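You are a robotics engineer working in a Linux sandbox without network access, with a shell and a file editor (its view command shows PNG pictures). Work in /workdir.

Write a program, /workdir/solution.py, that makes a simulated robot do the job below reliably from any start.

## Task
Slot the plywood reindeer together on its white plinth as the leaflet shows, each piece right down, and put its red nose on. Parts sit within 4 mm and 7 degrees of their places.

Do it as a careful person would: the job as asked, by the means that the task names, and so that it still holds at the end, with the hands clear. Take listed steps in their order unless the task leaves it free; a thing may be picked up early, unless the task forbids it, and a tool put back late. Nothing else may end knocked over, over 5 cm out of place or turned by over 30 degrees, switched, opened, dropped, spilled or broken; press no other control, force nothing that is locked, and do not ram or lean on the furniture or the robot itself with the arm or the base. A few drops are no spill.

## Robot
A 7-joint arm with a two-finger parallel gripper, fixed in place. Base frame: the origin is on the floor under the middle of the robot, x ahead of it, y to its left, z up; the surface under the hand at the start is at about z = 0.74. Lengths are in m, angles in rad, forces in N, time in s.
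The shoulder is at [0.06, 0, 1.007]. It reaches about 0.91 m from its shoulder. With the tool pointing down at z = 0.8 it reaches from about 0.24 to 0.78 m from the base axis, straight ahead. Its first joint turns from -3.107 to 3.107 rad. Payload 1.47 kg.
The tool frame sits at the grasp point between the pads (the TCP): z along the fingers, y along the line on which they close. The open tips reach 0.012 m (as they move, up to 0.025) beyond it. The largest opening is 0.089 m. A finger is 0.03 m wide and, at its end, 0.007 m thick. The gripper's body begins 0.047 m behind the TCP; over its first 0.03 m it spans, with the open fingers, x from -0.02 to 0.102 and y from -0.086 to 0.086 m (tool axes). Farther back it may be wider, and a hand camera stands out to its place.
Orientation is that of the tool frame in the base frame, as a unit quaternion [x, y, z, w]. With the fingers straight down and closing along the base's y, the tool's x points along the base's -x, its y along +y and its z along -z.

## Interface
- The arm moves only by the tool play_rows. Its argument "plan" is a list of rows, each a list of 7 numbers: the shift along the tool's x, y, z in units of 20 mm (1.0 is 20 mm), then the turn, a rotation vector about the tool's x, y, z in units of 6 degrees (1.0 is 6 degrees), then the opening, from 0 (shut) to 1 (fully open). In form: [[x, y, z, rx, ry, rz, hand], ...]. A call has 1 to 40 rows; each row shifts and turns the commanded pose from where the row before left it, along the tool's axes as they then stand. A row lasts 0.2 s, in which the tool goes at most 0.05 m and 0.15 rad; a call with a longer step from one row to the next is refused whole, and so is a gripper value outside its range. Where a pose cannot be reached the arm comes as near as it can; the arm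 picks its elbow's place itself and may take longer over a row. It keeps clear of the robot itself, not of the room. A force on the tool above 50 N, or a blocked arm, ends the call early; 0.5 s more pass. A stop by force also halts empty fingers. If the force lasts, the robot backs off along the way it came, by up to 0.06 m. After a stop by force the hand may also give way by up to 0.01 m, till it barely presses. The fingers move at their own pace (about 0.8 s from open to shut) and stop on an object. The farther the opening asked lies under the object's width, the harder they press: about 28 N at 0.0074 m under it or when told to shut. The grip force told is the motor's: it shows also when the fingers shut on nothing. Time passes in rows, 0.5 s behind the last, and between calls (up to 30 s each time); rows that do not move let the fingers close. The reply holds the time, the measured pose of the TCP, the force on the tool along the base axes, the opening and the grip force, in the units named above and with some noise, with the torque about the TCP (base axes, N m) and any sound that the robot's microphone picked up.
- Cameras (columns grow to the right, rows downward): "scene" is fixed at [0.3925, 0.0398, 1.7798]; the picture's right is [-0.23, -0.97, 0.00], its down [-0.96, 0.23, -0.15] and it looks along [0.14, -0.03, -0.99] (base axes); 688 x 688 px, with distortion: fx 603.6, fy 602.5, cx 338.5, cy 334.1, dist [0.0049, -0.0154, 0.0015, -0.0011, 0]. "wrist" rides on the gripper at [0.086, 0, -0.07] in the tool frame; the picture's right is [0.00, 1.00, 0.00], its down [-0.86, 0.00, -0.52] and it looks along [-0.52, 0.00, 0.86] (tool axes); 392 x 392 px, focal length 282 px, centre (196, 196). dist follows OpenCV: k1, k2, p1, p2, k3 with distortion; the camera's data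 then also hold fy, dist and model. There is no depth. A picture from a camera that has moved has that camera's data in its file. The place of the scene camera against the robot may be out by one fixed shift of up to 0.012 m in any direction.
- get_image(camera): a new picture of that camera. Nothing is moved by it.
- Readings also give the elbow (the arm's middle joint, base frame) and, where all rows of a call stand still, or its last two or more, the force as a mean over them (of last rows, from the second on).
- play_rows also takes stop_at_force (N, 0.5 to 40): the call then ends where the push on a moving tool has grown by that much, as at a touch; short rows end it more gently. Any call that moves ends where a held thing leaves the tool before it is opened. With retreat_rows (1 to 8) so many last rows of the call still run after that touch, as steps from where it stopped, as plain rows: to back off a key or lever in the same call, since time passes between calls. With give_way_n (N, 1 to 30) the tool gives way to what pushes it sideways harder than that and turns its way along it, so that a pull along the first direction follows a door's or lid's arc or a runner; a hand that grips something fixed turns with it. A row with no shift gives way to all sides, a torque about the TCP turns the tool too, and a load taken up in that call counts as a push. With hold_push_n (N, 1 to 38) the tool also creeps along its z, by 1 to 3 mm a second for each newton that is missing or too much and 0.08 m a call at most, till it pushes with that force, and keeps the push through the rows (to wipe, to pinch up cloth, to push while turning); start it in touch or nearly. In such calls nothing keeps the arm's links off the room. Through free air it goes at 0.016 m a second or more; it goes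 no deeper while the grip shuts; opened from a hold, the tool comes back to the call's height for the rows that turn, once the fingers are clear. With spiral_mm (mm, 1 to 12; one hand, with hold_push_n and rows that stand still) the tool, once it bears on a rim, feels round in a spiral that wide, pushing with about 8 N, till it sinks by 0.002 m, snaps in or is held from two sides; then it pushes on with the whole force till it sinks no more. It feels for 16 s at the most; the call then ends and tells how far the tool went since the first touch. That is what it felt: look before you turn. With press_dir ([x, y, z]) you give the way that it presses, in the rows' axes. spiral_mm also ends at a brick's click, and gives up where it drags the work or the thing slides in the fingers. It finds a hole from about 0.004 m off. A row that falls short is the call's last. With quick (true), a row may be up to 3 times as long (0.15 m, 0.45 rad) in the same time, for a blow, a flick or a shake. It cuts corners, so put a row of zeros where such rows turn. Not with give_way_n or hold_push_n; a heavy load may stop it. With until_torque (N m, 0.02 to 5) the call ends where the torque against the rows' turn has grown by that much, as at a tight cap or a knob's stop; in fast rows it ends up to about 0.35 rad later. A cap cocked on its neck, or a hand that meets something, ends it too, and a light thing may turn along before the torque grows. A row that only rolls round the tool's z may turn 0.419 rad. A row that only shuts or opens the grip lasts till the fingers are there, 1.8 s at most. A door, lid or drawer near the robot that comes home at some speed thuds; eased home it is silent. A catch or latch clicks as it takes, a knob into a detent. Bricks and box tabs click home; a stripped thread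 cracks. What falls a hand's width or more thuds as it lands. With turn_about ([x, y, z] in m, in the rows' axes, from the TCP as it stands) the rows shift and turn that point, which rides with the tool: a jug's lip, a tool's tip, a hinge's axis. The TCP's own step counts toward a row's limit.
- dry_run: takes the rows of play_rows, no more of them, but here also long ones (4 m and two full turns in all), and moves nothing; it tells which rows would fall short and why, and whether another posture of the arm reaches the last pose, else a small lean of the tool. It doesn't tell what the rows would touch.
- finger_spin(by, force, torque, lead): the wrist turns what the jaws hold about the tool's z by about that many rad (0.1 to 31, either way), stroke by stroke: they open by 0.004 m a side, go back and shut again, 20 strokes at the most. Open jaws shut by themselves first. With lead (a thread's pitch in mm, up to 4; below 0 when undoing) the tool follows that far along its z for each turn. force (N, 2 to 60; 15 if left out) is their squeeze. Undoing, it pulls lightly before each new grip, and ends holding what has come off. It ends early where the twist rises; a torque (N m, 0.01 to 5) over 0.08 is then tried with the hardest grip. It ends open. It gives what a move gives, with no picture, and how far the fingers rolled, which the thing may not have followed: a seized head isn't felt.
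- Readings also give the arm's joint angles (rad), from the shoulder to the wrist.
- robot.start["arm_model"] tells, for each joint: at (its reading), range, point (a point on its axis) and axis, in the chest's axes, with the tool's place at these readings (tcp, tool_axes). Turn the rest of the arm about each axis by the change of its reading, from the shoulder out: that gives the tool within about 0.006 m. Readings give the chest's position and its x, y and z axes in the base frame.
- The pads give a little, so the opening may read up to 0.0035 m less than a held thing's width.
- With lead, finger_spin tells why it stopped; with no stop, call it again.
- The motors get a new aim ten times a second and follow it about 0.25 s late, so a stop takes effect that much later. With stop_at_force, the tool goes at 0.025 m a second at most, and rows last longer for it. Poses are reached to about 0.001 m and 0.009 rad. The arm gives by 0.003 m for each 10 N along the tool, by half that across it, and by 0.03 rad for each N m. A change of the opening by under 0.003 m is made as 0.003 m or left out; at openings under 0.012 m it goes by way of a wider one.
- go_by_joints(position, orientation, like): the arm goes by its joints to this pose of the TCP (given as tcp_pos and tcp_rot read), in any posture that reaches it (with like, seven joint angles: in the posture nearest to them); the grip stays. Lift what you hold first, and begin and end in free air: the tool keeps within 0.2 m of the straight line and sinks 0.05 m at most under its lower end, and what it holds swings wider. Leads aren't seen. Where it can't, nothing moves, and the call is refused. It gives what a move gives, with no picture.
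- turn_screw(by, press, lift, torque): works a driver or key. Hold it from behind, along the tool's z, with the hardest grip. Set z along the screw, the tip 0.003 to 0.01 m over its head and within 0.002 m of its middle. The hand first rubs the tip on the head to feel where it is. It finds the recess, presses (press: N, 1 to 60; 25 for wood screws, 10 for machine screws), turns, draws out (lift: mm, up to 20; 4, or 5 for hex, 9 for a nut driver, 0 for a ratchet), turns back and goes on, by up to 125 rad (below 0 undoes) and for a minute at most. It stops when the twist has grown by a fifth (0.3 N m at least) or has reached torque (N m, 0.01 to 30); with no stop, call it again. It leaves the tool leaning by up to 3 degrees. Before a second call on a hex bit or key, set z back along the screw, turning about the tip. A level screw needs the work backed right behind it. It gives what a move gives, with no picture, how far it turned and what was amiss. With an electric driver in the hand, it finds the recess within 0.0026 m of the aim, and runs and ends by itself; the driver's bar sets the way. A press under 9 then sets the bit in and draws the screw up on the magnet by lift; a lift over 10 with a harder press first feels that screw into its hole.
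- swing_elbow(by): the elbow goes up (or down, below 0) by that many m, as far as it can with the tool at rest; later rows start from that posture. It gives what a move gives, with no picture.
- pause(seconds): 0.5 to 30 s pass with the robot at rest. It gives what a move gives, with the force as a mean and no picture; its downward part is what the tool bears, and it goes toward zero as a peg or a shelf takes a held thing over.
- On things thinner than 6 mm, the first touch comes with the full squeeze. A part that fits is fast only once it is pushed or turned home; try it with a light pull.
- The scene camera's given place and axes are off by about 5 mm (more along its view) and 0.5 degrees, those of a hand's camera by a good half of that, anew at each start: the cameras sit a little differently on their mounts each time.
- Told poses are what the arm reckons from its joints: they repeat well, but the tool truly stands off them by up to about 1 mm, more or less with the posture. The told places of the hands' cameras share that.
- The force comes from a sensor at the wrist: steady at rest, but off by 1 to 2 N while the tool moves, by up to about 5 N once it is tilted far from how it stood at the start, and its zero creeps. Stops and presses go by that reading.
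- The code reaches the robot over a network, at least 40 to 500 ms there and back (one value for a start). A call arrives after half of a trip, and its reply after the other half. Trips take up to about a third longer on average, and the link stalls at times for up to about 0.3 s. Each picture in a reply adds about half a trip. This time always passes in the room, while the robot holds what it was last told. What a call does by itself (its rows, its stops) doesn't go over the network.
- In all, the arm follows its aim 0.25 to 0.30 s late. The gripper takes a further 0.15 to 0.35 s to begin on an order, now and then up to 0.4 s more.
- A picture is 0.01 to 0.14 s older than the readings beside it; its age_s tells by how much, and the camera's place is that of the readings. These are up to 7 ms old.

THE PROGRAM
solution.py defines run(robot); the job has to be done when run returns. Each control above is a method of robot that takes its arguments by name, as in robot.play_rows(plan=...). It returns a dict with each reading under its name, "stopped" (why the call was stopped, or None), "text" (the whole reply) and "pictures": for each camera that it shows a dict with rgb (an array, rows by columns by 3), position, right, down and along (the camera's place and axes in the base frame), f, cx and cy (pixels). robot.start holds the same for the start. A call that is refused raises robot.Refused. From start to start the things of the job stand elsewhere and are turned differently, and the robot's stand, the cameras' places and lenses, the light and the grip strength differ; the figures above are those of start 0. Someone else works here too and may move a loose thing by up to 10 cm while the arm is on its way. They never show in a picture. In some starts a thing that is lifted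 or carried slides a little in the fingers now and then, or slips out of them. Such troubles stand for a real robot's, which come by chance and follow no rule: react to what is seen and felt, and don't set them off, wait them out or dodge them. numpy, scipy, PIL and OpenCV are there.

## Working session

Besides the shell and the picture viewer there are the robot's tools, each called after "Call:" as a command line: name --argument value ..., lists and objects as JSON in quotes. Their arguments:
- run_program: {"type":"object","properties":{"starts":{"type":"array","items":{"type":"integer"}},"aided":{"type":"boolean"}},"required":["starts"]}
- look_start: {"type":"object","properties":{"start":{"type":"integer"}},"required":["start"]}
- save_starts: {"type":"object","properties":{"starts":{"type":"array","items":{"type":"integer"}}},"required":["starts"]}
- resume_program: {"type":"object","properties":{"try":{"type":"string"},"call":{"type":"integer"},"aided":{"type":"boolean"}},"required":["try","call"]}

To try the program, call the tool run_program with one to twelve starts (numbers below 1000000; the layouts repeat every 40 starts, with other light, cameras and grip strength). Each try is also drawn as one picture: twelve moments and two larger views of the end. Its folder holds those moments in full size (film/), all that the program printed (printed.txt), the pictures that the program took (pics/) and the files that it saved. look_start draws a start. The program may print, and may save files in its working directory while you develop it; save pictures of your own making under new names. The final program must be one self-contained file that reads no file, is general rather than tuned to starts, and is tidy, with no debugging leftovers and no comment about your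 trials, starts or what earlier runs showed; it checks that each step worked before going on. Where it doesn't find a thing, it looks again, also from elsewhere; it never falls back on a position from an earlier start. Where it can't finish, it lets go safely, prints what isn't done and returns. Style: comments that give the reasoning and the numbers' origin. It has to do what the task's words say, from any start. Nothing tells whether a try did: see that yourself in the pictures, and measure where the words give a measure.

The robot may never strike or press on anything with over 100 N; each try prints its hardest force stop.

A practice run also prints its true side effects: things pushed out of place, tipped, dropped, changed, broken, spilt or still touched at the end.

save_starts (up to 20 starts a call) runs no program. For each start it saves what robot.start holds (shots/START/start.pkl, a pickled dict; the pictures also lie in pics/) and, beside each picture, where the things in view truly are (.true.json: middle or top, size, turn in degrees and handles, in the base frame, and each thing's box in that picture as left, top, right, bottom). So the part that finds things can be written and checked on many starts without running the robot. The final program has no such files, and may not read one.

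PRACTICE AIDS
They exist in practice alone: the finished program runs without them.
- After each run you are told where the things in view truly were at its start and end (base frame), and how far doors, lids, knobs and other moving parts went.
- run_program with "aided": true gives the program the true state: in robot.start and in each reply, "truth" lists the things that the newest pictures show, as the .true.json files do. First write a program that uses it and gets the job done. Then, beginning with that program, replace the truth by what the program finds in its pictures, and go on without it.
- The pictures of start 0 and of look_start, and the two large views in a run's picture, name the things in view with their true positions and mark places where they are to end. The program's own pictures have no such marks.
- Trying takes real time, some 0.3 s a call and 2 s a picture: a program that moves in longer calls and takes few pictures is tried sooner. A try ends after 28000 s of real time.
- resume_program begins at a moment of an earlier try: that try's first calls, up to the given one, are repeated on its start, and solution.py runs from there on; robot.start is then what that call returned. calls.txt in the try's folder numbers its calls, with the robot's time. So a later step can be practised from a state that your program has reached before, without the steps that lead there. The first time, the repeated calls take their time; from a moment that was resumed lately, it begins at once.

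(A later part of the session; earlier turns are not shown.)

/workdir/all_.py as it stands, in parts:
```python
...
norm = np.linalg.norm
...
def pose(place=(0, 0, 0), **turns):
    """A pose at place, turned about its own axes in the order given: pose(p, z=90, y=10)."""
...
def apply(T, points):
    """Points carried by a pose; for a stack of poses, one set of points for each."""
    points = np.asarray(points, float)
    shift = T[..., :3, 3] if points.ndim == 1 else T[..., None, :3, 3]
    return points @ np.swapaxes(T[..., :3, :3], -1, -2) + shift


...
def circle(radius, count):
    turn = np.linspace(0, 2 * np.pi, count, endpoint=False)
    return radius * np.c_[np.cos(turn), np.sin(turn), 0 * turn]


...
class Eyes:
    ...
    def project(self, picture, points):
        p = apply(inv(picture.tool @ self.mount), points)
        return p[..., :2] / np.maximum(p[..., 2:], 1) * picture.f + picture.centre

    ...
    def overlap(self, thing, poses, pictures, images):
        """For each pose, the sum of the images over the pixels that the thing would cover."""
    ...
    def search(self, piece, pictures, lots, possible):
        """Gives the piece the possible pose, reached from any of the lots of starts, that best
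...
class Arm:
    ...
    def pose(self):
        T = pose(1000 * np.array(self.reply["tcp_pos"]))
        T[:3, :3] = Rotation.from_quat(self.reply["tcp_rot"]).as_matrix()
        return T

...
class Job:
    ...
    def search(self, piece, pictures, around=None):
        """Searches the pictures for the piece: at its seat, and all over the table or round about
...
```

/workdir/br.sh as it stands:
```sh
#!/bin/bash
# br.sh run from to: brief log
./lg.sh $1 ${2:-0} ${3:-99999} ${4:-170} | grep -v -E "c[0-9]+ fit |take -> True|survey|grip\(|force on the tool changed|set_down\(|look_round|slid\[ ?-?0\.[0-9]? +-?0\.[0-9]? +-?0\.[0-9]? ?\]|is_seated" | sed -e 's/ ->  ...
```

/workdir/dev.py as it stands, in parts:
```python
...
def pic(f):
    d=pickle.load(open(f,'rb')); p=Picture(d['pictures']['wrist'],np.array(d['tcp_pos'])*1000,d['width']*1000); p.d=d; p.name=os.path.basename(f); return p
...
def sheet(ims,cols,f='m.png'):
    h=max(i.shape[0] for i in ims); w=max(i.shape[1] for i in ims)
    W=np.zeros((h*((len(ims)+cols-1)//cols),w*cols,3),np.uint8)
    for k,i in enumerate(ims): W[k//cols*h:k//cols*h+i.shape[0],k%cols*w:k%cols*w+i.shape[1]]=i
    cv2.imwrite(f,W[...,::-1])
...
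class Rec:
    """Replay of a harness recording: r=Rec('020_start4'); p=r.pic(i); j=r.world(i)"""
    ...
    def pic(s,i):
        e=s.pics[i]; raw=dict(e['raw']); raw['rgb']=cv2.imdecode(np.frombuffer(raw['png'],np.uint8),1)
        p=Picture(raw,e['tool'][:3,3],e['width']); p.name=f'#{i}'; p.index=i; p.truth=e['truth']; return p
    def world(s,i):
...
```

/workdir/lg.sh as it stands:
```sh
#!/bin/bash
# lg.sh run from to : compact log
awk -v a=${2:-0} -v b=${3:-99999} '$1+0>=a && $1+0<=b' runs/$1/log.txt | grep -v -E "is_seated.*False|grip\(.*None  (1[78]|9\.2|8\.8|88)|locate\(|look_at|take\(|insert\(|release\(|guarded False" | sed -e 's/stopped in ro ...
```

View /workdir/m.png

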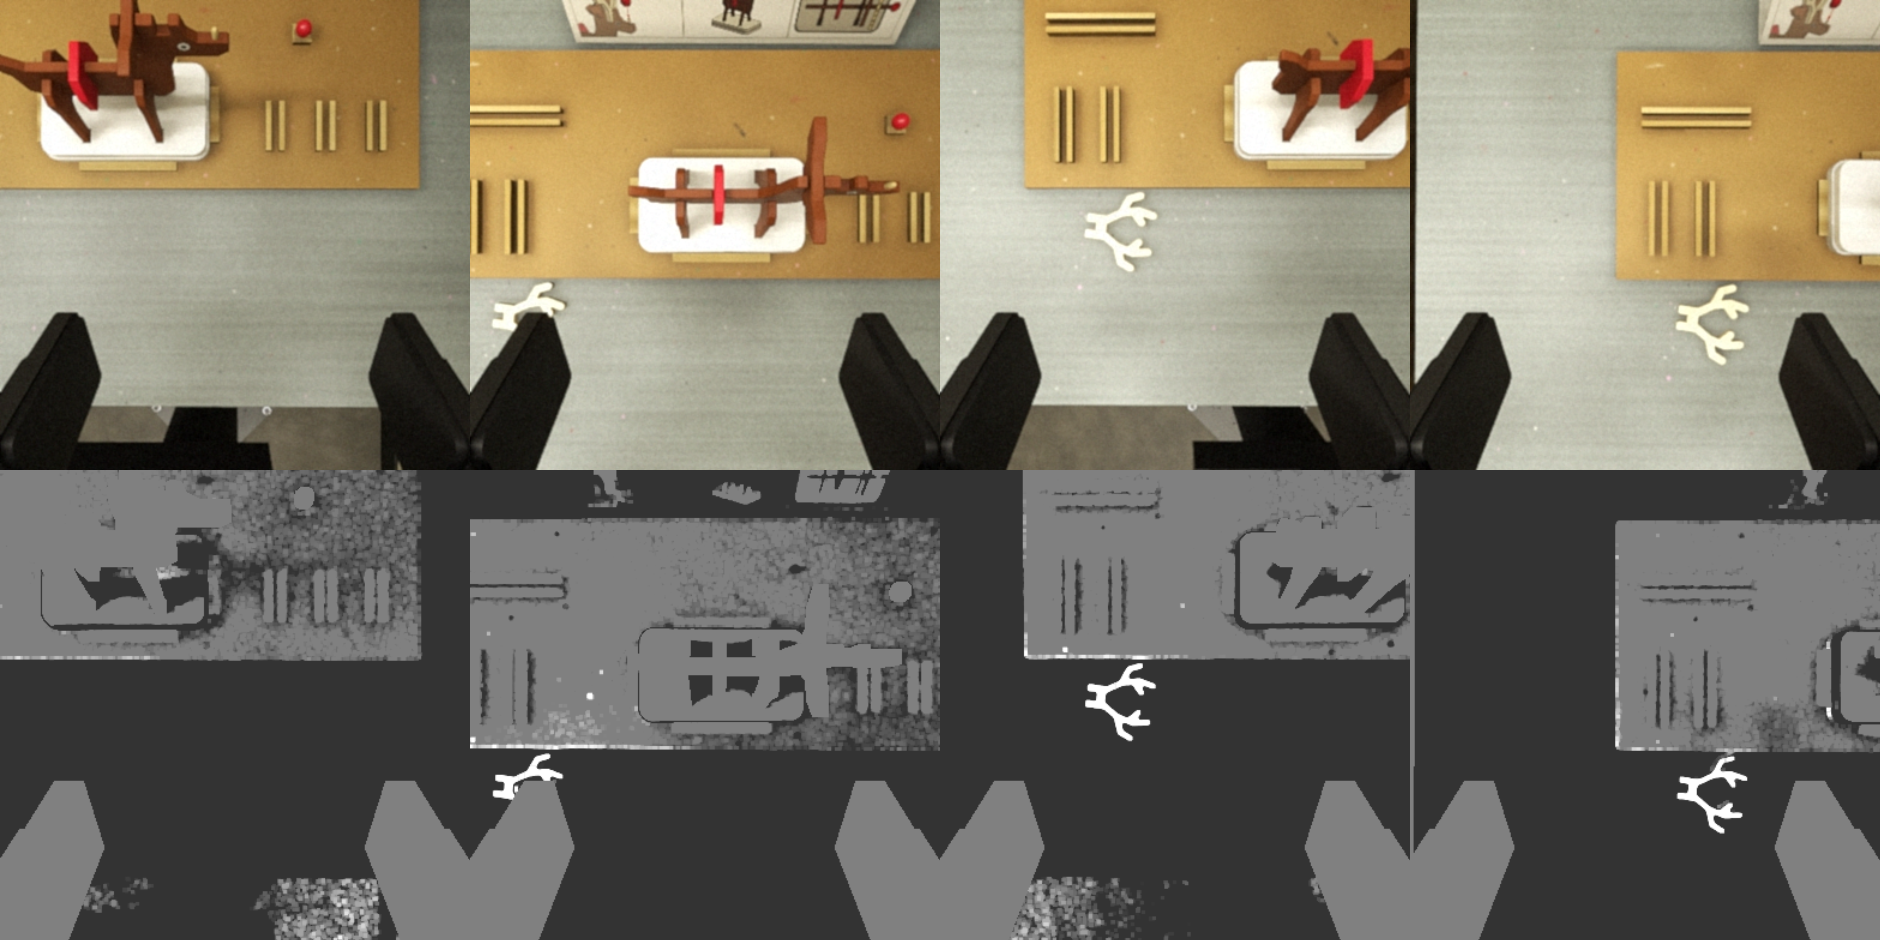

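```bash
cd /workdir && cat t34.py; cat > t44.py <<'EOF'
from dev import *
r=Rec('041_start20'); j=r.world(165); a=j.by['antlers']; pics=[r.pic(i) for i in range(165,171)]
E=j.eyes; oc=E.climb; og=E.guesses
def climb(piece,poses,spread,pictures,sharp):
    out=oc(piece,poses,spread,pictures,sharp)
    m=apply(poses,piece.middle); near=norm(m-[482,314,749],axis=1)<50
    print('lot: near share',near.mean())
    for T,s in zip(out,E.overlap(piece,out,pictures,sharp)): print('   ',apply(T,piece.middle),T[2,:3],s)
    return out
E.climb=climb
print(j.search(a,pics))
EOF
python3 t44.py
```

```text
# regression of all recorded searches (after the first survey) against the truth
from dev import *
pat=sys.argv[1]; only=sys.argv[2] if len(sys.argv)>2 else ''
n=bad=0
for f in sorted(glob.glob(f'runs/{pat}/log.txt')):
    run=f.split('/')[1]; L=[l for l in open(f) if ' search(' in l and only in l]
    L=[l for l in L if not '[#0 ' in l and len(re.findall(r'#(\d+)',l))>=6]
    if not L or not os.path.exists(f'runs/{run}/rec.pkl'): continue
    r=Rec(run)
    for l in L:
        name=re.search(r'search\((.*?),',l).group(1); ids=list(map(int,re.findall(r'#(\d+)',l)))
        old=float(re.search(r'-> ([\d.]+)',l).group(1))
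        j=r.world(ids[-1]); p=j.by[name]; pics=[r.pic(i) for i in ids]
        tr=[x for pc in pics for x in pc.truth or [] if name.split()[-1] in x['name'].split()[-1]]
        p.pose=None; t0=time.time(); found=j.search(p,pics); n+=1
        err=None
        if found and tr:
            c=apply(p.pose,(p.skin.min(0)+p.skin.max(0))/2); x=min(tr,key=lambda x:norm(np.array(x['centre'])*1000-c)); err=norm(np.array(x['centre'])*1000-c)
        ok=found and err is not None and err<8
        bad+=not ok
        if not ok or old<0.8: print(run,name,ids[0],'old',old,'now',found,err and round(err,1),'truth',tr and (tr[-1]['centre'],tr[-1].get('tilt')),round(time.time()-t0,1),flush=True)
print(n,bad)
lot: near share 0.77825
    [ 300.74 -482.42  904.29] [0. 0. 1.] 2568.581732938493
    [ 284.23 -488.09  882.84] [0. 0. 1.] 2302.053097613811
    [ 287.37 -486.42  882.69] [0. 0. 1.] 2338.858690800447
lot: near share 0.7695
    [ 269.74 -510.58  859.1 ] [ 0. -1.  0.] 2340.589723324304
    [ 286.31 -502.64  895.81] [ 0. -1.  0.] 2345.480977388641
    [ 255.68 -513.23  838.63] [0. 1. 0.] 2266.2528774608036
lot: near share 0.77025
    [ 294.51 -492.45  887.19] [-1.    0.04  0.01] 2852.362144827513
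    [ 297.56 -496.26  892.21] [-0.7  -0.    0.72] 2760.4027178902747
    [ 265.53 -507.15  849.82] [0.99 0.05 0.09] 2726.6568986029083
lot: near share 0.7675
    [ 277.53 -503.14  871.96] [0.98 0.16 0.12] 2982.938960704818
    [ 282.3  -494.47  877.28] [ 0.89  0.03 -0.45] 2781.6640763605624
    [ 270.14 -509.12  849.82] [ 0.89 -0.03  0.45] 2673.645023398607
lot: near share 0.0
False
```

```bash
cd /workdir && cat > t45.py <<'EOF'
from dev import *
ims=[]
for run,ids in (('041_start20',(165,166)),('041_start148',(0,1)),('041_start27',(0,1)),('041_start34',(5,4))):
    r=Rec(run); j=r.world(max(ids[0],7)); a=j.by['antlers']
    for i in ids:
        p=r.pic(i); im=p.rgb.astype(np.uint8).copy()
        for y in (-350,-375,-400,-425,-450):
            q=j.eyes.project(p,apply(j.board.pose,np.array([(x,y,-9.) for x in range(-650,651,25)])))
            for u in q: cv2.circle(im,tuple(u.round().astype(int)),1,(255,0,255) if y!=-400 else (0,255,0),-1)
        ims.append(cv2.resize(im,None,fx=1.2,fy=1.2))
    print(run,j.board.pose[:3,3])
sheet(ims,4)
EOF
python3 t45.py
```

```text
041_start20 [685.82  60.19 750.97]
041_start148 [636.59  10.33 747.43]
041_start27 [688.59  10.86 748.27]
041_start34 [637.45  10.06 747.41]
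```

View /workdir/m.png

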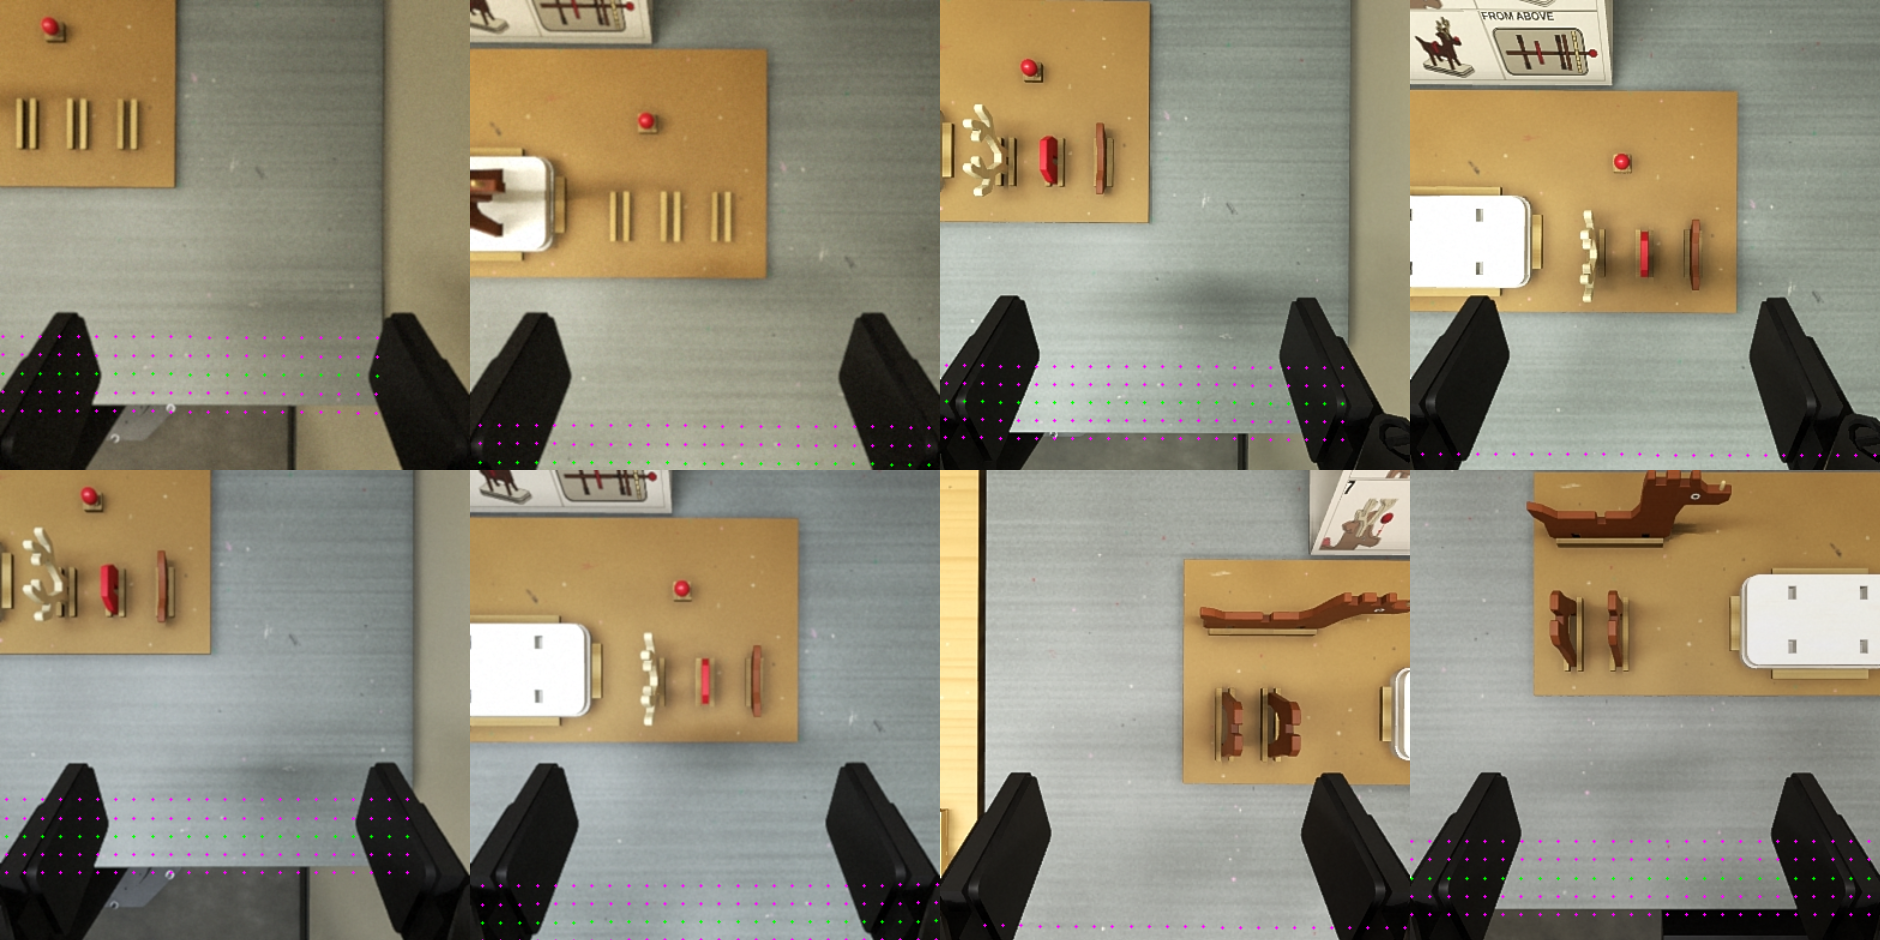

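```bash
cd /workdir && cat > ns.py <<'EOF'
import glob,re
n=0
for f in sorted(glob.glob('runs/0[2-9]*/log.txt')):
    ins=None; loc=''
    for l in open(f):
        l=re.sub(' +',' ',l).strip()
        m=re.search(r'insert\((.*?),',l)
        if m: ins=m.group(1)
        if 'RAISED' in l: ins=None
        if 'locate ->' in l: loc=l
        m=re.search(r'is_seated\((.*?)\) -> (\w+)',l)
        if m and ins==m.group(1):
            n+=1
            if m.group(2)=='False': print(f.split('/')[1],loc[:150])
            ins=None
print(n)
EOF
python3 ns.py; ./br.sh 041_start148 280 1250 165 | grep -v -E "search\(|choose.*None|FAKE|guarded" | head -100
```

```text
021_start21 644.5 c363 locate -> None ears: [582.7 50. 940.5] yaw-3.1 tilt0.8 err[ 0.7 -1. 0.5] T:yaw-92.0 tilt0
021_start21 680.0 c383 locate -> None ears: [582.5 50.3 940.2] yaw-3.0 tilt0.6 err[ 0.5 -0.7 0.2] T:yaw-92.0 tilt0
021_start21 715.0 c403 locate -> None ears: [582.8 49.5 940.4] yaw-2.8 tilt1.0 err[ 0.8 -0.5 0.4] T:yaw-91.0 tilt0
021_start21 750.8 c423 locate -> None ears: [582.9 49.6 940.4] yaw-2.5 tilt1.1 err[ 0.9 -1.4 0.4] T:yaw-91.0 tilt0
021_start21 786.3 c443 locate -> None ears: [582.9 50.4 940.2] yaw-2.2 tilt0.6 err[ 0.9 -0.6 0.2] T:yaw-91.0 tilt0
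021_start21 821.8 c463 locate -> None ears: [582.9 50. 940.4] yaw-2.2 tilt0.8 err[ 0.9 -1. 0.4] T:yaw-91.0 tilt0
021_start21 857.2 c483 locate -> None ears: [583.1 50. 940.4] yaw-2.2 tilt1.5 err[ 1.1 -1. 0.4] T:yaw-91.0 tilt0
021_start21 893.0 c503 locate -> None ears: [583.5 49.5 940.5] yaw-2.1 tilt2.0 err[ 1.5 -1.5 0.5] T:yaw-91.0 tilt0
021_start21 927.5 c523 locate -> None ears: [583.2 49.7 940.4] yaw-2.8 tilt0.8 err[ 1.2 -0.3 0.4] T:yaw-91.0 tilt0
023_start21 515.4 c282 locate -> None (3.6s) ears: [665.6 43.2 757.2] yaw-118.1 tilt104.1 err[ 0.6 -0.8 0.2] T:yaw-28.0 tilt104
034_start26 213.0 c120 locate -> None body: [631.6 37.4 885.1] yaw-90.4 tilt0.3 err[-0.4 0.4 1.1] T:yaw-90.0 tilt0
035_start27 182.0 c88 locate -> None hind legs: [632.7 51.4 814.4] yaw-0.4 tilt4.5 err[-0.3 0.4 0.4] T:yaw-90.0 tilt4
036_start34 425.4 c296 locate -> None (2.9s) ears: [582.4 -48.5 946.9] yaw-0.0 tilt51.1 err[0.4 0.5 0.9] T:yaw-90.0 tilt52
041_start140 1768.9 c975 locate -> None nose: [632.4 -57.8 940.2] yaw-135.1 tilt0.1 err[0.4 0.2 1.2] T:yaw115.0 tilt33
041_start140 1848.4 c1031 locate -> None nose: [632. -58. 939.8] yaw0.0 tilt0.1 err[-0. 0. 0.8] T:yaw115.0 tilt33
041_start140 1925.7 c1087 locate -> None nose: [632.3 -57.4 939.7] yaw-0.1 tilt0.2 err[0.3 0.6 0.7] T:yaw114.0 tilt33
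041_start148 1646.2 c1019 locate -> None (2.4s) nose: [585.1 -99.7 937.9] yaw-93.6 tilt9.2 err[0.1 1.3 0.9] T:yaw-161.0 tilt35
434
 300.5 c183 locate hind legs: [581.2 55.5 815. ] yaw0.3 tilt0.2 err[0.2 0.5 1. ] T tilt0
 315.6 c190 locate body: [696.8 262.1 813.5] yaw-90.0 tilt0.2 err[-0.2 0.1 1.5] T tilt0
 330.2 c203 !stopped row 6: the held thing left the tool [-0.3 0.1 -0.9]
 379.9 c234 locate body: [615.9 266. 755.3] yaw-90.2 tilt90.2 err[-0.1 0. 2.3] T tilt90
 398.7 c244 !stopped row 5: the held thing left the tool [2.2 1.1 0.4]
 400.4 c244 take RAISED Slipped('the piece slipped out of the fingers')
 449.2 c276 locate body: [611.8 269. 755.3] yaw-88.9 tilt90.1 err[-0.2 0. 2.3] T tilt90
 464.7 c286 !stopped row 3: the held thing left the tool [-0.4 -2.8 -1.2]
 466.2 c286 take RAISED Slipped('the piece slipped out of the fingers')
 518.1 c318 locate body: [616. 264.4 755.7] yaw-87.2 tilt90.2 err[-0. 0.4 2.7] T tilt90
 518.1 c318 choose(body) (1.1s) 
 518.1 c318 choose(body) (1.6s) 
 518.1 c318 push(body, planner)
 522.8 c319 push RAISED Setback('there is no room to take the body')
 565.3 c350 locate body: [615.9 264.3 755.7] yaw-87.2 tilt90.1 err[-0.1 0.3 2.7] T tilt90
 609.3 c376 locate body: [411.5 314.7 746.3] yaw105.0 tilt89.9 err[0.5 0.7 2.3] T tilt90
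 617.3 c381 take RAISED Setback('lost sight of the body')
 665.3 c412 locate body: [399.2 390.5 746.3] yaw103.2 tilt89.9 err[0.2 0.5 2.3] T tilt90
 709.0 c437 locate body: [396.1 301.3 745.9] yaw-31.9 tilt89.6 err[0.1 0.3 1.9] T tilt90
 731.1 c450 !stopped row 9: the held thing left the tool [ 0.1 0. -0.2]
 785.1 c482 locate body: [413.5 294.3 756.7] yaw-0.6 tilt89.2 err[0.5 0.3 1.7] T tilt89
 807.2 c493 track(body) -> #120 slid[-5.5 -1.4 1. ] [-4.4 1.9 3.2] body*: [414. 289.9 777.6] yaw1.7 tilt84.6 err[ 1. -1.1 1.6] T tilt86
 807.2 c493 HAS SLID
 814.3 c496 track(body) -> #121 slid[-6.1 -1.6 1.2] [-5.4 2. 3.6] body*: [400.9 310.2 843.1] yaw-134.5 tilt2.6 err[-0.1 -1.8 1.1] T tilt1
 834.8 c507 locate body: [401.5 310.1 804.4] yaw-135.5 tilt0.0 err[-0.5 0.1 1.4] T tilt0
 855.7 c520 put_aside(body)
 866.7 c527 track(body) -> #128 slid[-1.3 -0. 5.2] [0.2 3.3 0.1] body*: [ 399.5 -286.2 837.9] yaw134.7 tilt2.2 err[ 1.5 -0.2 1.9] T tilt3
 917.9 c561 locate body: [ 401. -288.6 804.6] yaw134.9 tilt0.1 err[-0. 0.4 1.6] T tilt0
 941.3 c574 put_aside(body)
 947.2 c578 track(body) -> #140 slid[-0.4 -0.1 5.4] [ 0.6 1.1 -0.1] body*: [ 538.1 -0.1 1112.2] yaw-179.8 tilt0.9 err[ 2.1 -0.1 1.2] T tilt4
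 952.3 c581 track(body) -> #141 slid[-1.3 0.1 4.7] [ 0.7 3.3 -0.1] body*: [ 398.4 -288.3 844.1] yaw134.8 tilt2.0 err[ 0.4 -0.3 2.1] T tilt3
1002.9 c615 locate body: [ 400. -288.1 804.6] yaw135.2 tilt0.1 err[ 0. -0.1 1.6] T tilt0
1048.8 c641 locate body: [582.2 -12.7 885.5] yaw-89.9 tilt0.1 err[0.2 0.3 1.5] T tilt0
1063.0 c647 locate saddle: [ 567.3 -245.1 772.9] yaw-179.7 tilt0.8 err[ 0.3 -0.1 0.9] T tilt0
1093.3 c668 locate saddle: [ 568. -244.8 772.8] yaw-179.1 tilt1.0 err[0. 0.2 0.8] T tilt0
1109.4 c679 track(saddle) -> #165 slid[-1.5 0.3 8.9] [ 0.2 1. -0.4] saddle*: [ 567.7 -245. 788.2] yaw179.6 tilt0.9 err[1.7 0. 3.2] T tilt0
1109.4 c679 HAS SLID
1124.4 c689 locate saddle: [ 566.5 -244. 772.7] yaw-179.8 tilt0.9 err[0.5 1. 0.7] T tilt0
1148.8 c704 track(saddle) -> #171 slid[-0. -0.1 6.5] [-0.1 -0. -0. ] saddle*: [580.8 17.4 905.2] yaw-179.6 tilt0.5 err[-0.2 0.4 0.2] T tilt1
1168.9 c715 locate saddle: [582.2 18.4 866.4] yaw179.9 tilt0.3 err[0.2 0.4 1.4] T tilt0
1180.9 c721 locate ears: [ 567.1 -309.9 765.3] yaw-0.1 tilt0.7 err[0.1 0.1 1.3] T tilt0
1194.6 c732 track(ears) -> #178 slid[-0.1 -0.3 1.3] [0.1 2. 0.1] ears*: [ 567.1 -309.8 789.4] yaw-0.4 tilt2.6 err[0.1 0.2 0.4] T tilt1
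1211.7 c742 locate ears: [ 567.9 -310.4 765.7] yaw-0.1 tilt0.9 err[0.9 0.6 1.7] T tilt0
1225.5 c755 !stopped row 15: the held thing left the tool [ 0.3 -0.2 -1. ]
1225.5 c755 !sound ['heard: thud']
```

```bash
cd /workdir && ./br.sh 041_start140 1150 2400 175 | grep -v -E "search\(|FAKE|guarded False" | head -120
```

```text
1154.5 c649 find_axis(nose, [#154 #155 #156 #157 #158 #159]) nose: [453.3 360.3 750.4] yaw0.0 tilt0.0 err[0.3 0.3 1.4] T tilt0
1183.2 c663 put_aside(nose)
1209.7 c677 !sound ['heard: thud']
1252.7 c703 locate nose: [520.6 -2.1 751.1] yaw57.6 tilt0.0 err[ 0.6 -0.1 2.1] T tilt146
1300.0 c724 find_axis(nose, [#173 #174 #175 #176 #177 #178]) nose: [520.4 -2.6 749.3] yaw-40.2 tilt141.6 err[ 0.4 -0.6 0.3] T tilt146
1362.1 c751 locate nose: [457.2 60.9 750.1] yaw105.7 tilt117.5 err[0.2 0.9 0.1] T tilt124
1394.5 c770 find_axis(nose, [#185 #186 #187 #188 #189 #190]) nose: [457.1 60.8 750. ] yaw117.3 tilt122.9 err[0.1 0.8 0. ] T tilt124
1441.3 c795 locate nose: [453.7 60.9 750.9] yaw-13.8 tilt63.4 err[ 0.7 -0.1 0.9] T tilt56
1473.7 c814 find_axis(nose, [#197 #198 #199 #200 #201 #202]) nose: [453.7 60.9 751. ] yaw9.5 tilt56.1 err[ 0.7 -0.1 1. ] T tilt56
1487.4 c819 raise_elbow(93.50) 
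1496.4 c826 HAS SLID
1532.2 c843 locate nose: [451.4 358.1 750.1] yaw-63.8 tilt7.3 err[0.4 0.1 1.1] T tilt0
1566.2 c862 find_axis(nose, [#209 #210 #211 #212 #213 #214]) nose: [451.2 358.1 750.1] yaw0.0 tilt0.0 err[0.2 0.1 1.1] T tilt0
1596.1 c876 put_aside(nose)
1667.8 c917 locate nose: [452.4 360.2 750. ] yaw-0.1 tilt0.3 err[-0.6 0.2 1. ] T tilt0
1701.4 c936 find_axis(nose, [#228 #229 #230 #231 #232 #233]) nose: [452.4 360.2 750. ] yaw0.0 tilt0.0 err[-0.6 0.2 1. ] T tilt0
1734.0 c952 track(nose) -> #237 slid[0. 0.1 3. ] [-0. -0. 0.] nose*: [632.3 -61.5 952.6] yaw-134.8 tilt0.4 err[0.3 0.5 0.6] T tilt32
1738.1 c954 guarded True off [ 0.6 -0.5 11.8] [-0.9 -0.9 0.8]
1739.9 c956 track(nose) -> #238 slid[-0. 0.1 3. ] [-0. 0. 0.] nose*: [632.7 -62.3 953.9] yaw-134.8 tilt0.4 err[0.7 0.7 0.9] T tilt32
1744.0 c958 guarded True off [-0.5 -1.8 10.9] [-1. -1.7 1.3]
1745.9 c960 track(nose) -> #239 slid[-0. -0. 3.] [-0. 0. -0.] nose*: [632.5 -63. 953.2] yaw-135.2 tilt0.1 err[0.5 1. 0.2] T tilt32
1750.0 c962 guarded True off [ 0.9 -1.2 10.5] [-1.3 -1.4 1.7]
1751.9 c964 track(nose) -> #240 slid[-0. 0. 2.5] [-0. 0. 0.] nose*: [632.4 -65.3 953.8] yaw-134.8 tilt0.4 err[0.4 0.7 0.8] T tilt32
1756.8 c966 guarded True off [ 0.8 -1.1 3. ] [-1.1 -0.8 0.4]
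1768.9 c975 locate nose: [632.4 -57.8 940.2] yaw-135.1 tilt0.1 err[0.4 0.2 1.2] T tilt33
1794.6 c993 find_axis(nose, [#243 #244 #245 #246 #247 #248]) nose: [632.3 -57.9 940.2] yaw0.0 tilt0.0 err[0.3 0.1 1.2] T tilt33
1818.3 c1010 guarded True off [ 0.6 -1. 8.1] [-1.6 -1.1 1.4]
1824.1 c1014 guarded True off [ 0.5 -1. 8.3] [-1.6 -1. 0.9]
1830.2 c1018 guarded True off [ 0.2 -1.8 7.4] [-1.3 -1.5 0.9]
1848.4 c1031 locate nose: [632. -58. 939.8] yaw0.0 tilt0.1 err[-0. 0. 0.8] T tilt33
1871.7 c1049 find_axis(nose, [#258 #259 #260 #261 #262 #263]) nose: [632. -58. 939.8] yaw0.0 tilt0.0 err[-0. 0. 0.8] T tilt33
1895.2 c1066 guarded True off [ 0.1 -0.5 9.3] [-1.2 -1.4 1.5]
1901.1 c1070 guarded True off [ 0.9 -1. 8.6] [-1.8 -0.7 0.7]
1907.1 c1074 guarded True off [ 0. -1.6 8.7] [-1.1 -1.5 1.3]
1925.7 c1087 locate nose: [632.3 -57.4 939.7] yaw-0.1 tilt0.2 err[0.3 0.6 0.7] T tilt33
1949.1 c1105 find_axis(nose, [#273 #274 #275 #276 #277 #278]) nose: [632.3 -57.4 939.7] yaw0.0 tilt0.0 err[0.3 0.6 0.7] T tilt33
1966.0 c1118 put_aside(nose)
2035.5 c1159 locate nose: [456.9 363.9 750.1] yaw135.0 tilt0.1 err[-0.1 -0.1 1.1] T tilt0
2071.1 c1178 find_axis(nose, [#292 #293 #294 #295 #296 #297]) nose: [456.8 363.9 750.1] yaw0.0 tilt0.0 err[-0.2 -0.1 1.1] T tilt0
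2089.4 c1191 !stopped row 6: the held thing left the tool [-1.4 -0.2 -0.4]
2143.8 c1222 locate nose: [454.7 387.4 751.4] yaw125.3 tilt0.0 err[0.7 0.4 1.4] T tilt56
2178.5 c1241 find_axis(nose, [#309 #310 #311 #312 #313 #314]) nose: [453.9 387.6 751. ] yaw4.5 tilt46.0 err[-0.1 0.6 1. ] T tilt56
2207.9 c1257 guarded True off [-0.8 -0.7 1.4] [-1.5 -0.6 0.8]
2221.3 c1266 locate nose: [453.8 360.4 749.9] yaw58.8 tilt3.2 err[-0.2 0.4 0.9] T tilt0
2256.2 c1285 find_axis(nose, [#321 #322 #323 #324 #325 #326]) nose: [453.8 360.6 749.9] yaw0.0 tilt0.0 err[-0.2 0.6 0.9] T tilt0
2303.9 c1311 locate nose: [632.3 -61.3 934.8] yaw-120.0 tilt0.1 err[0.3 0.7 0.8] T tilt0
2303.9 c1311 inspect()
2321.5 c1320 inspect -> True (1.3s) 
2321.5 c1320 finish()
2328.9 c1323 END cpu 102
```

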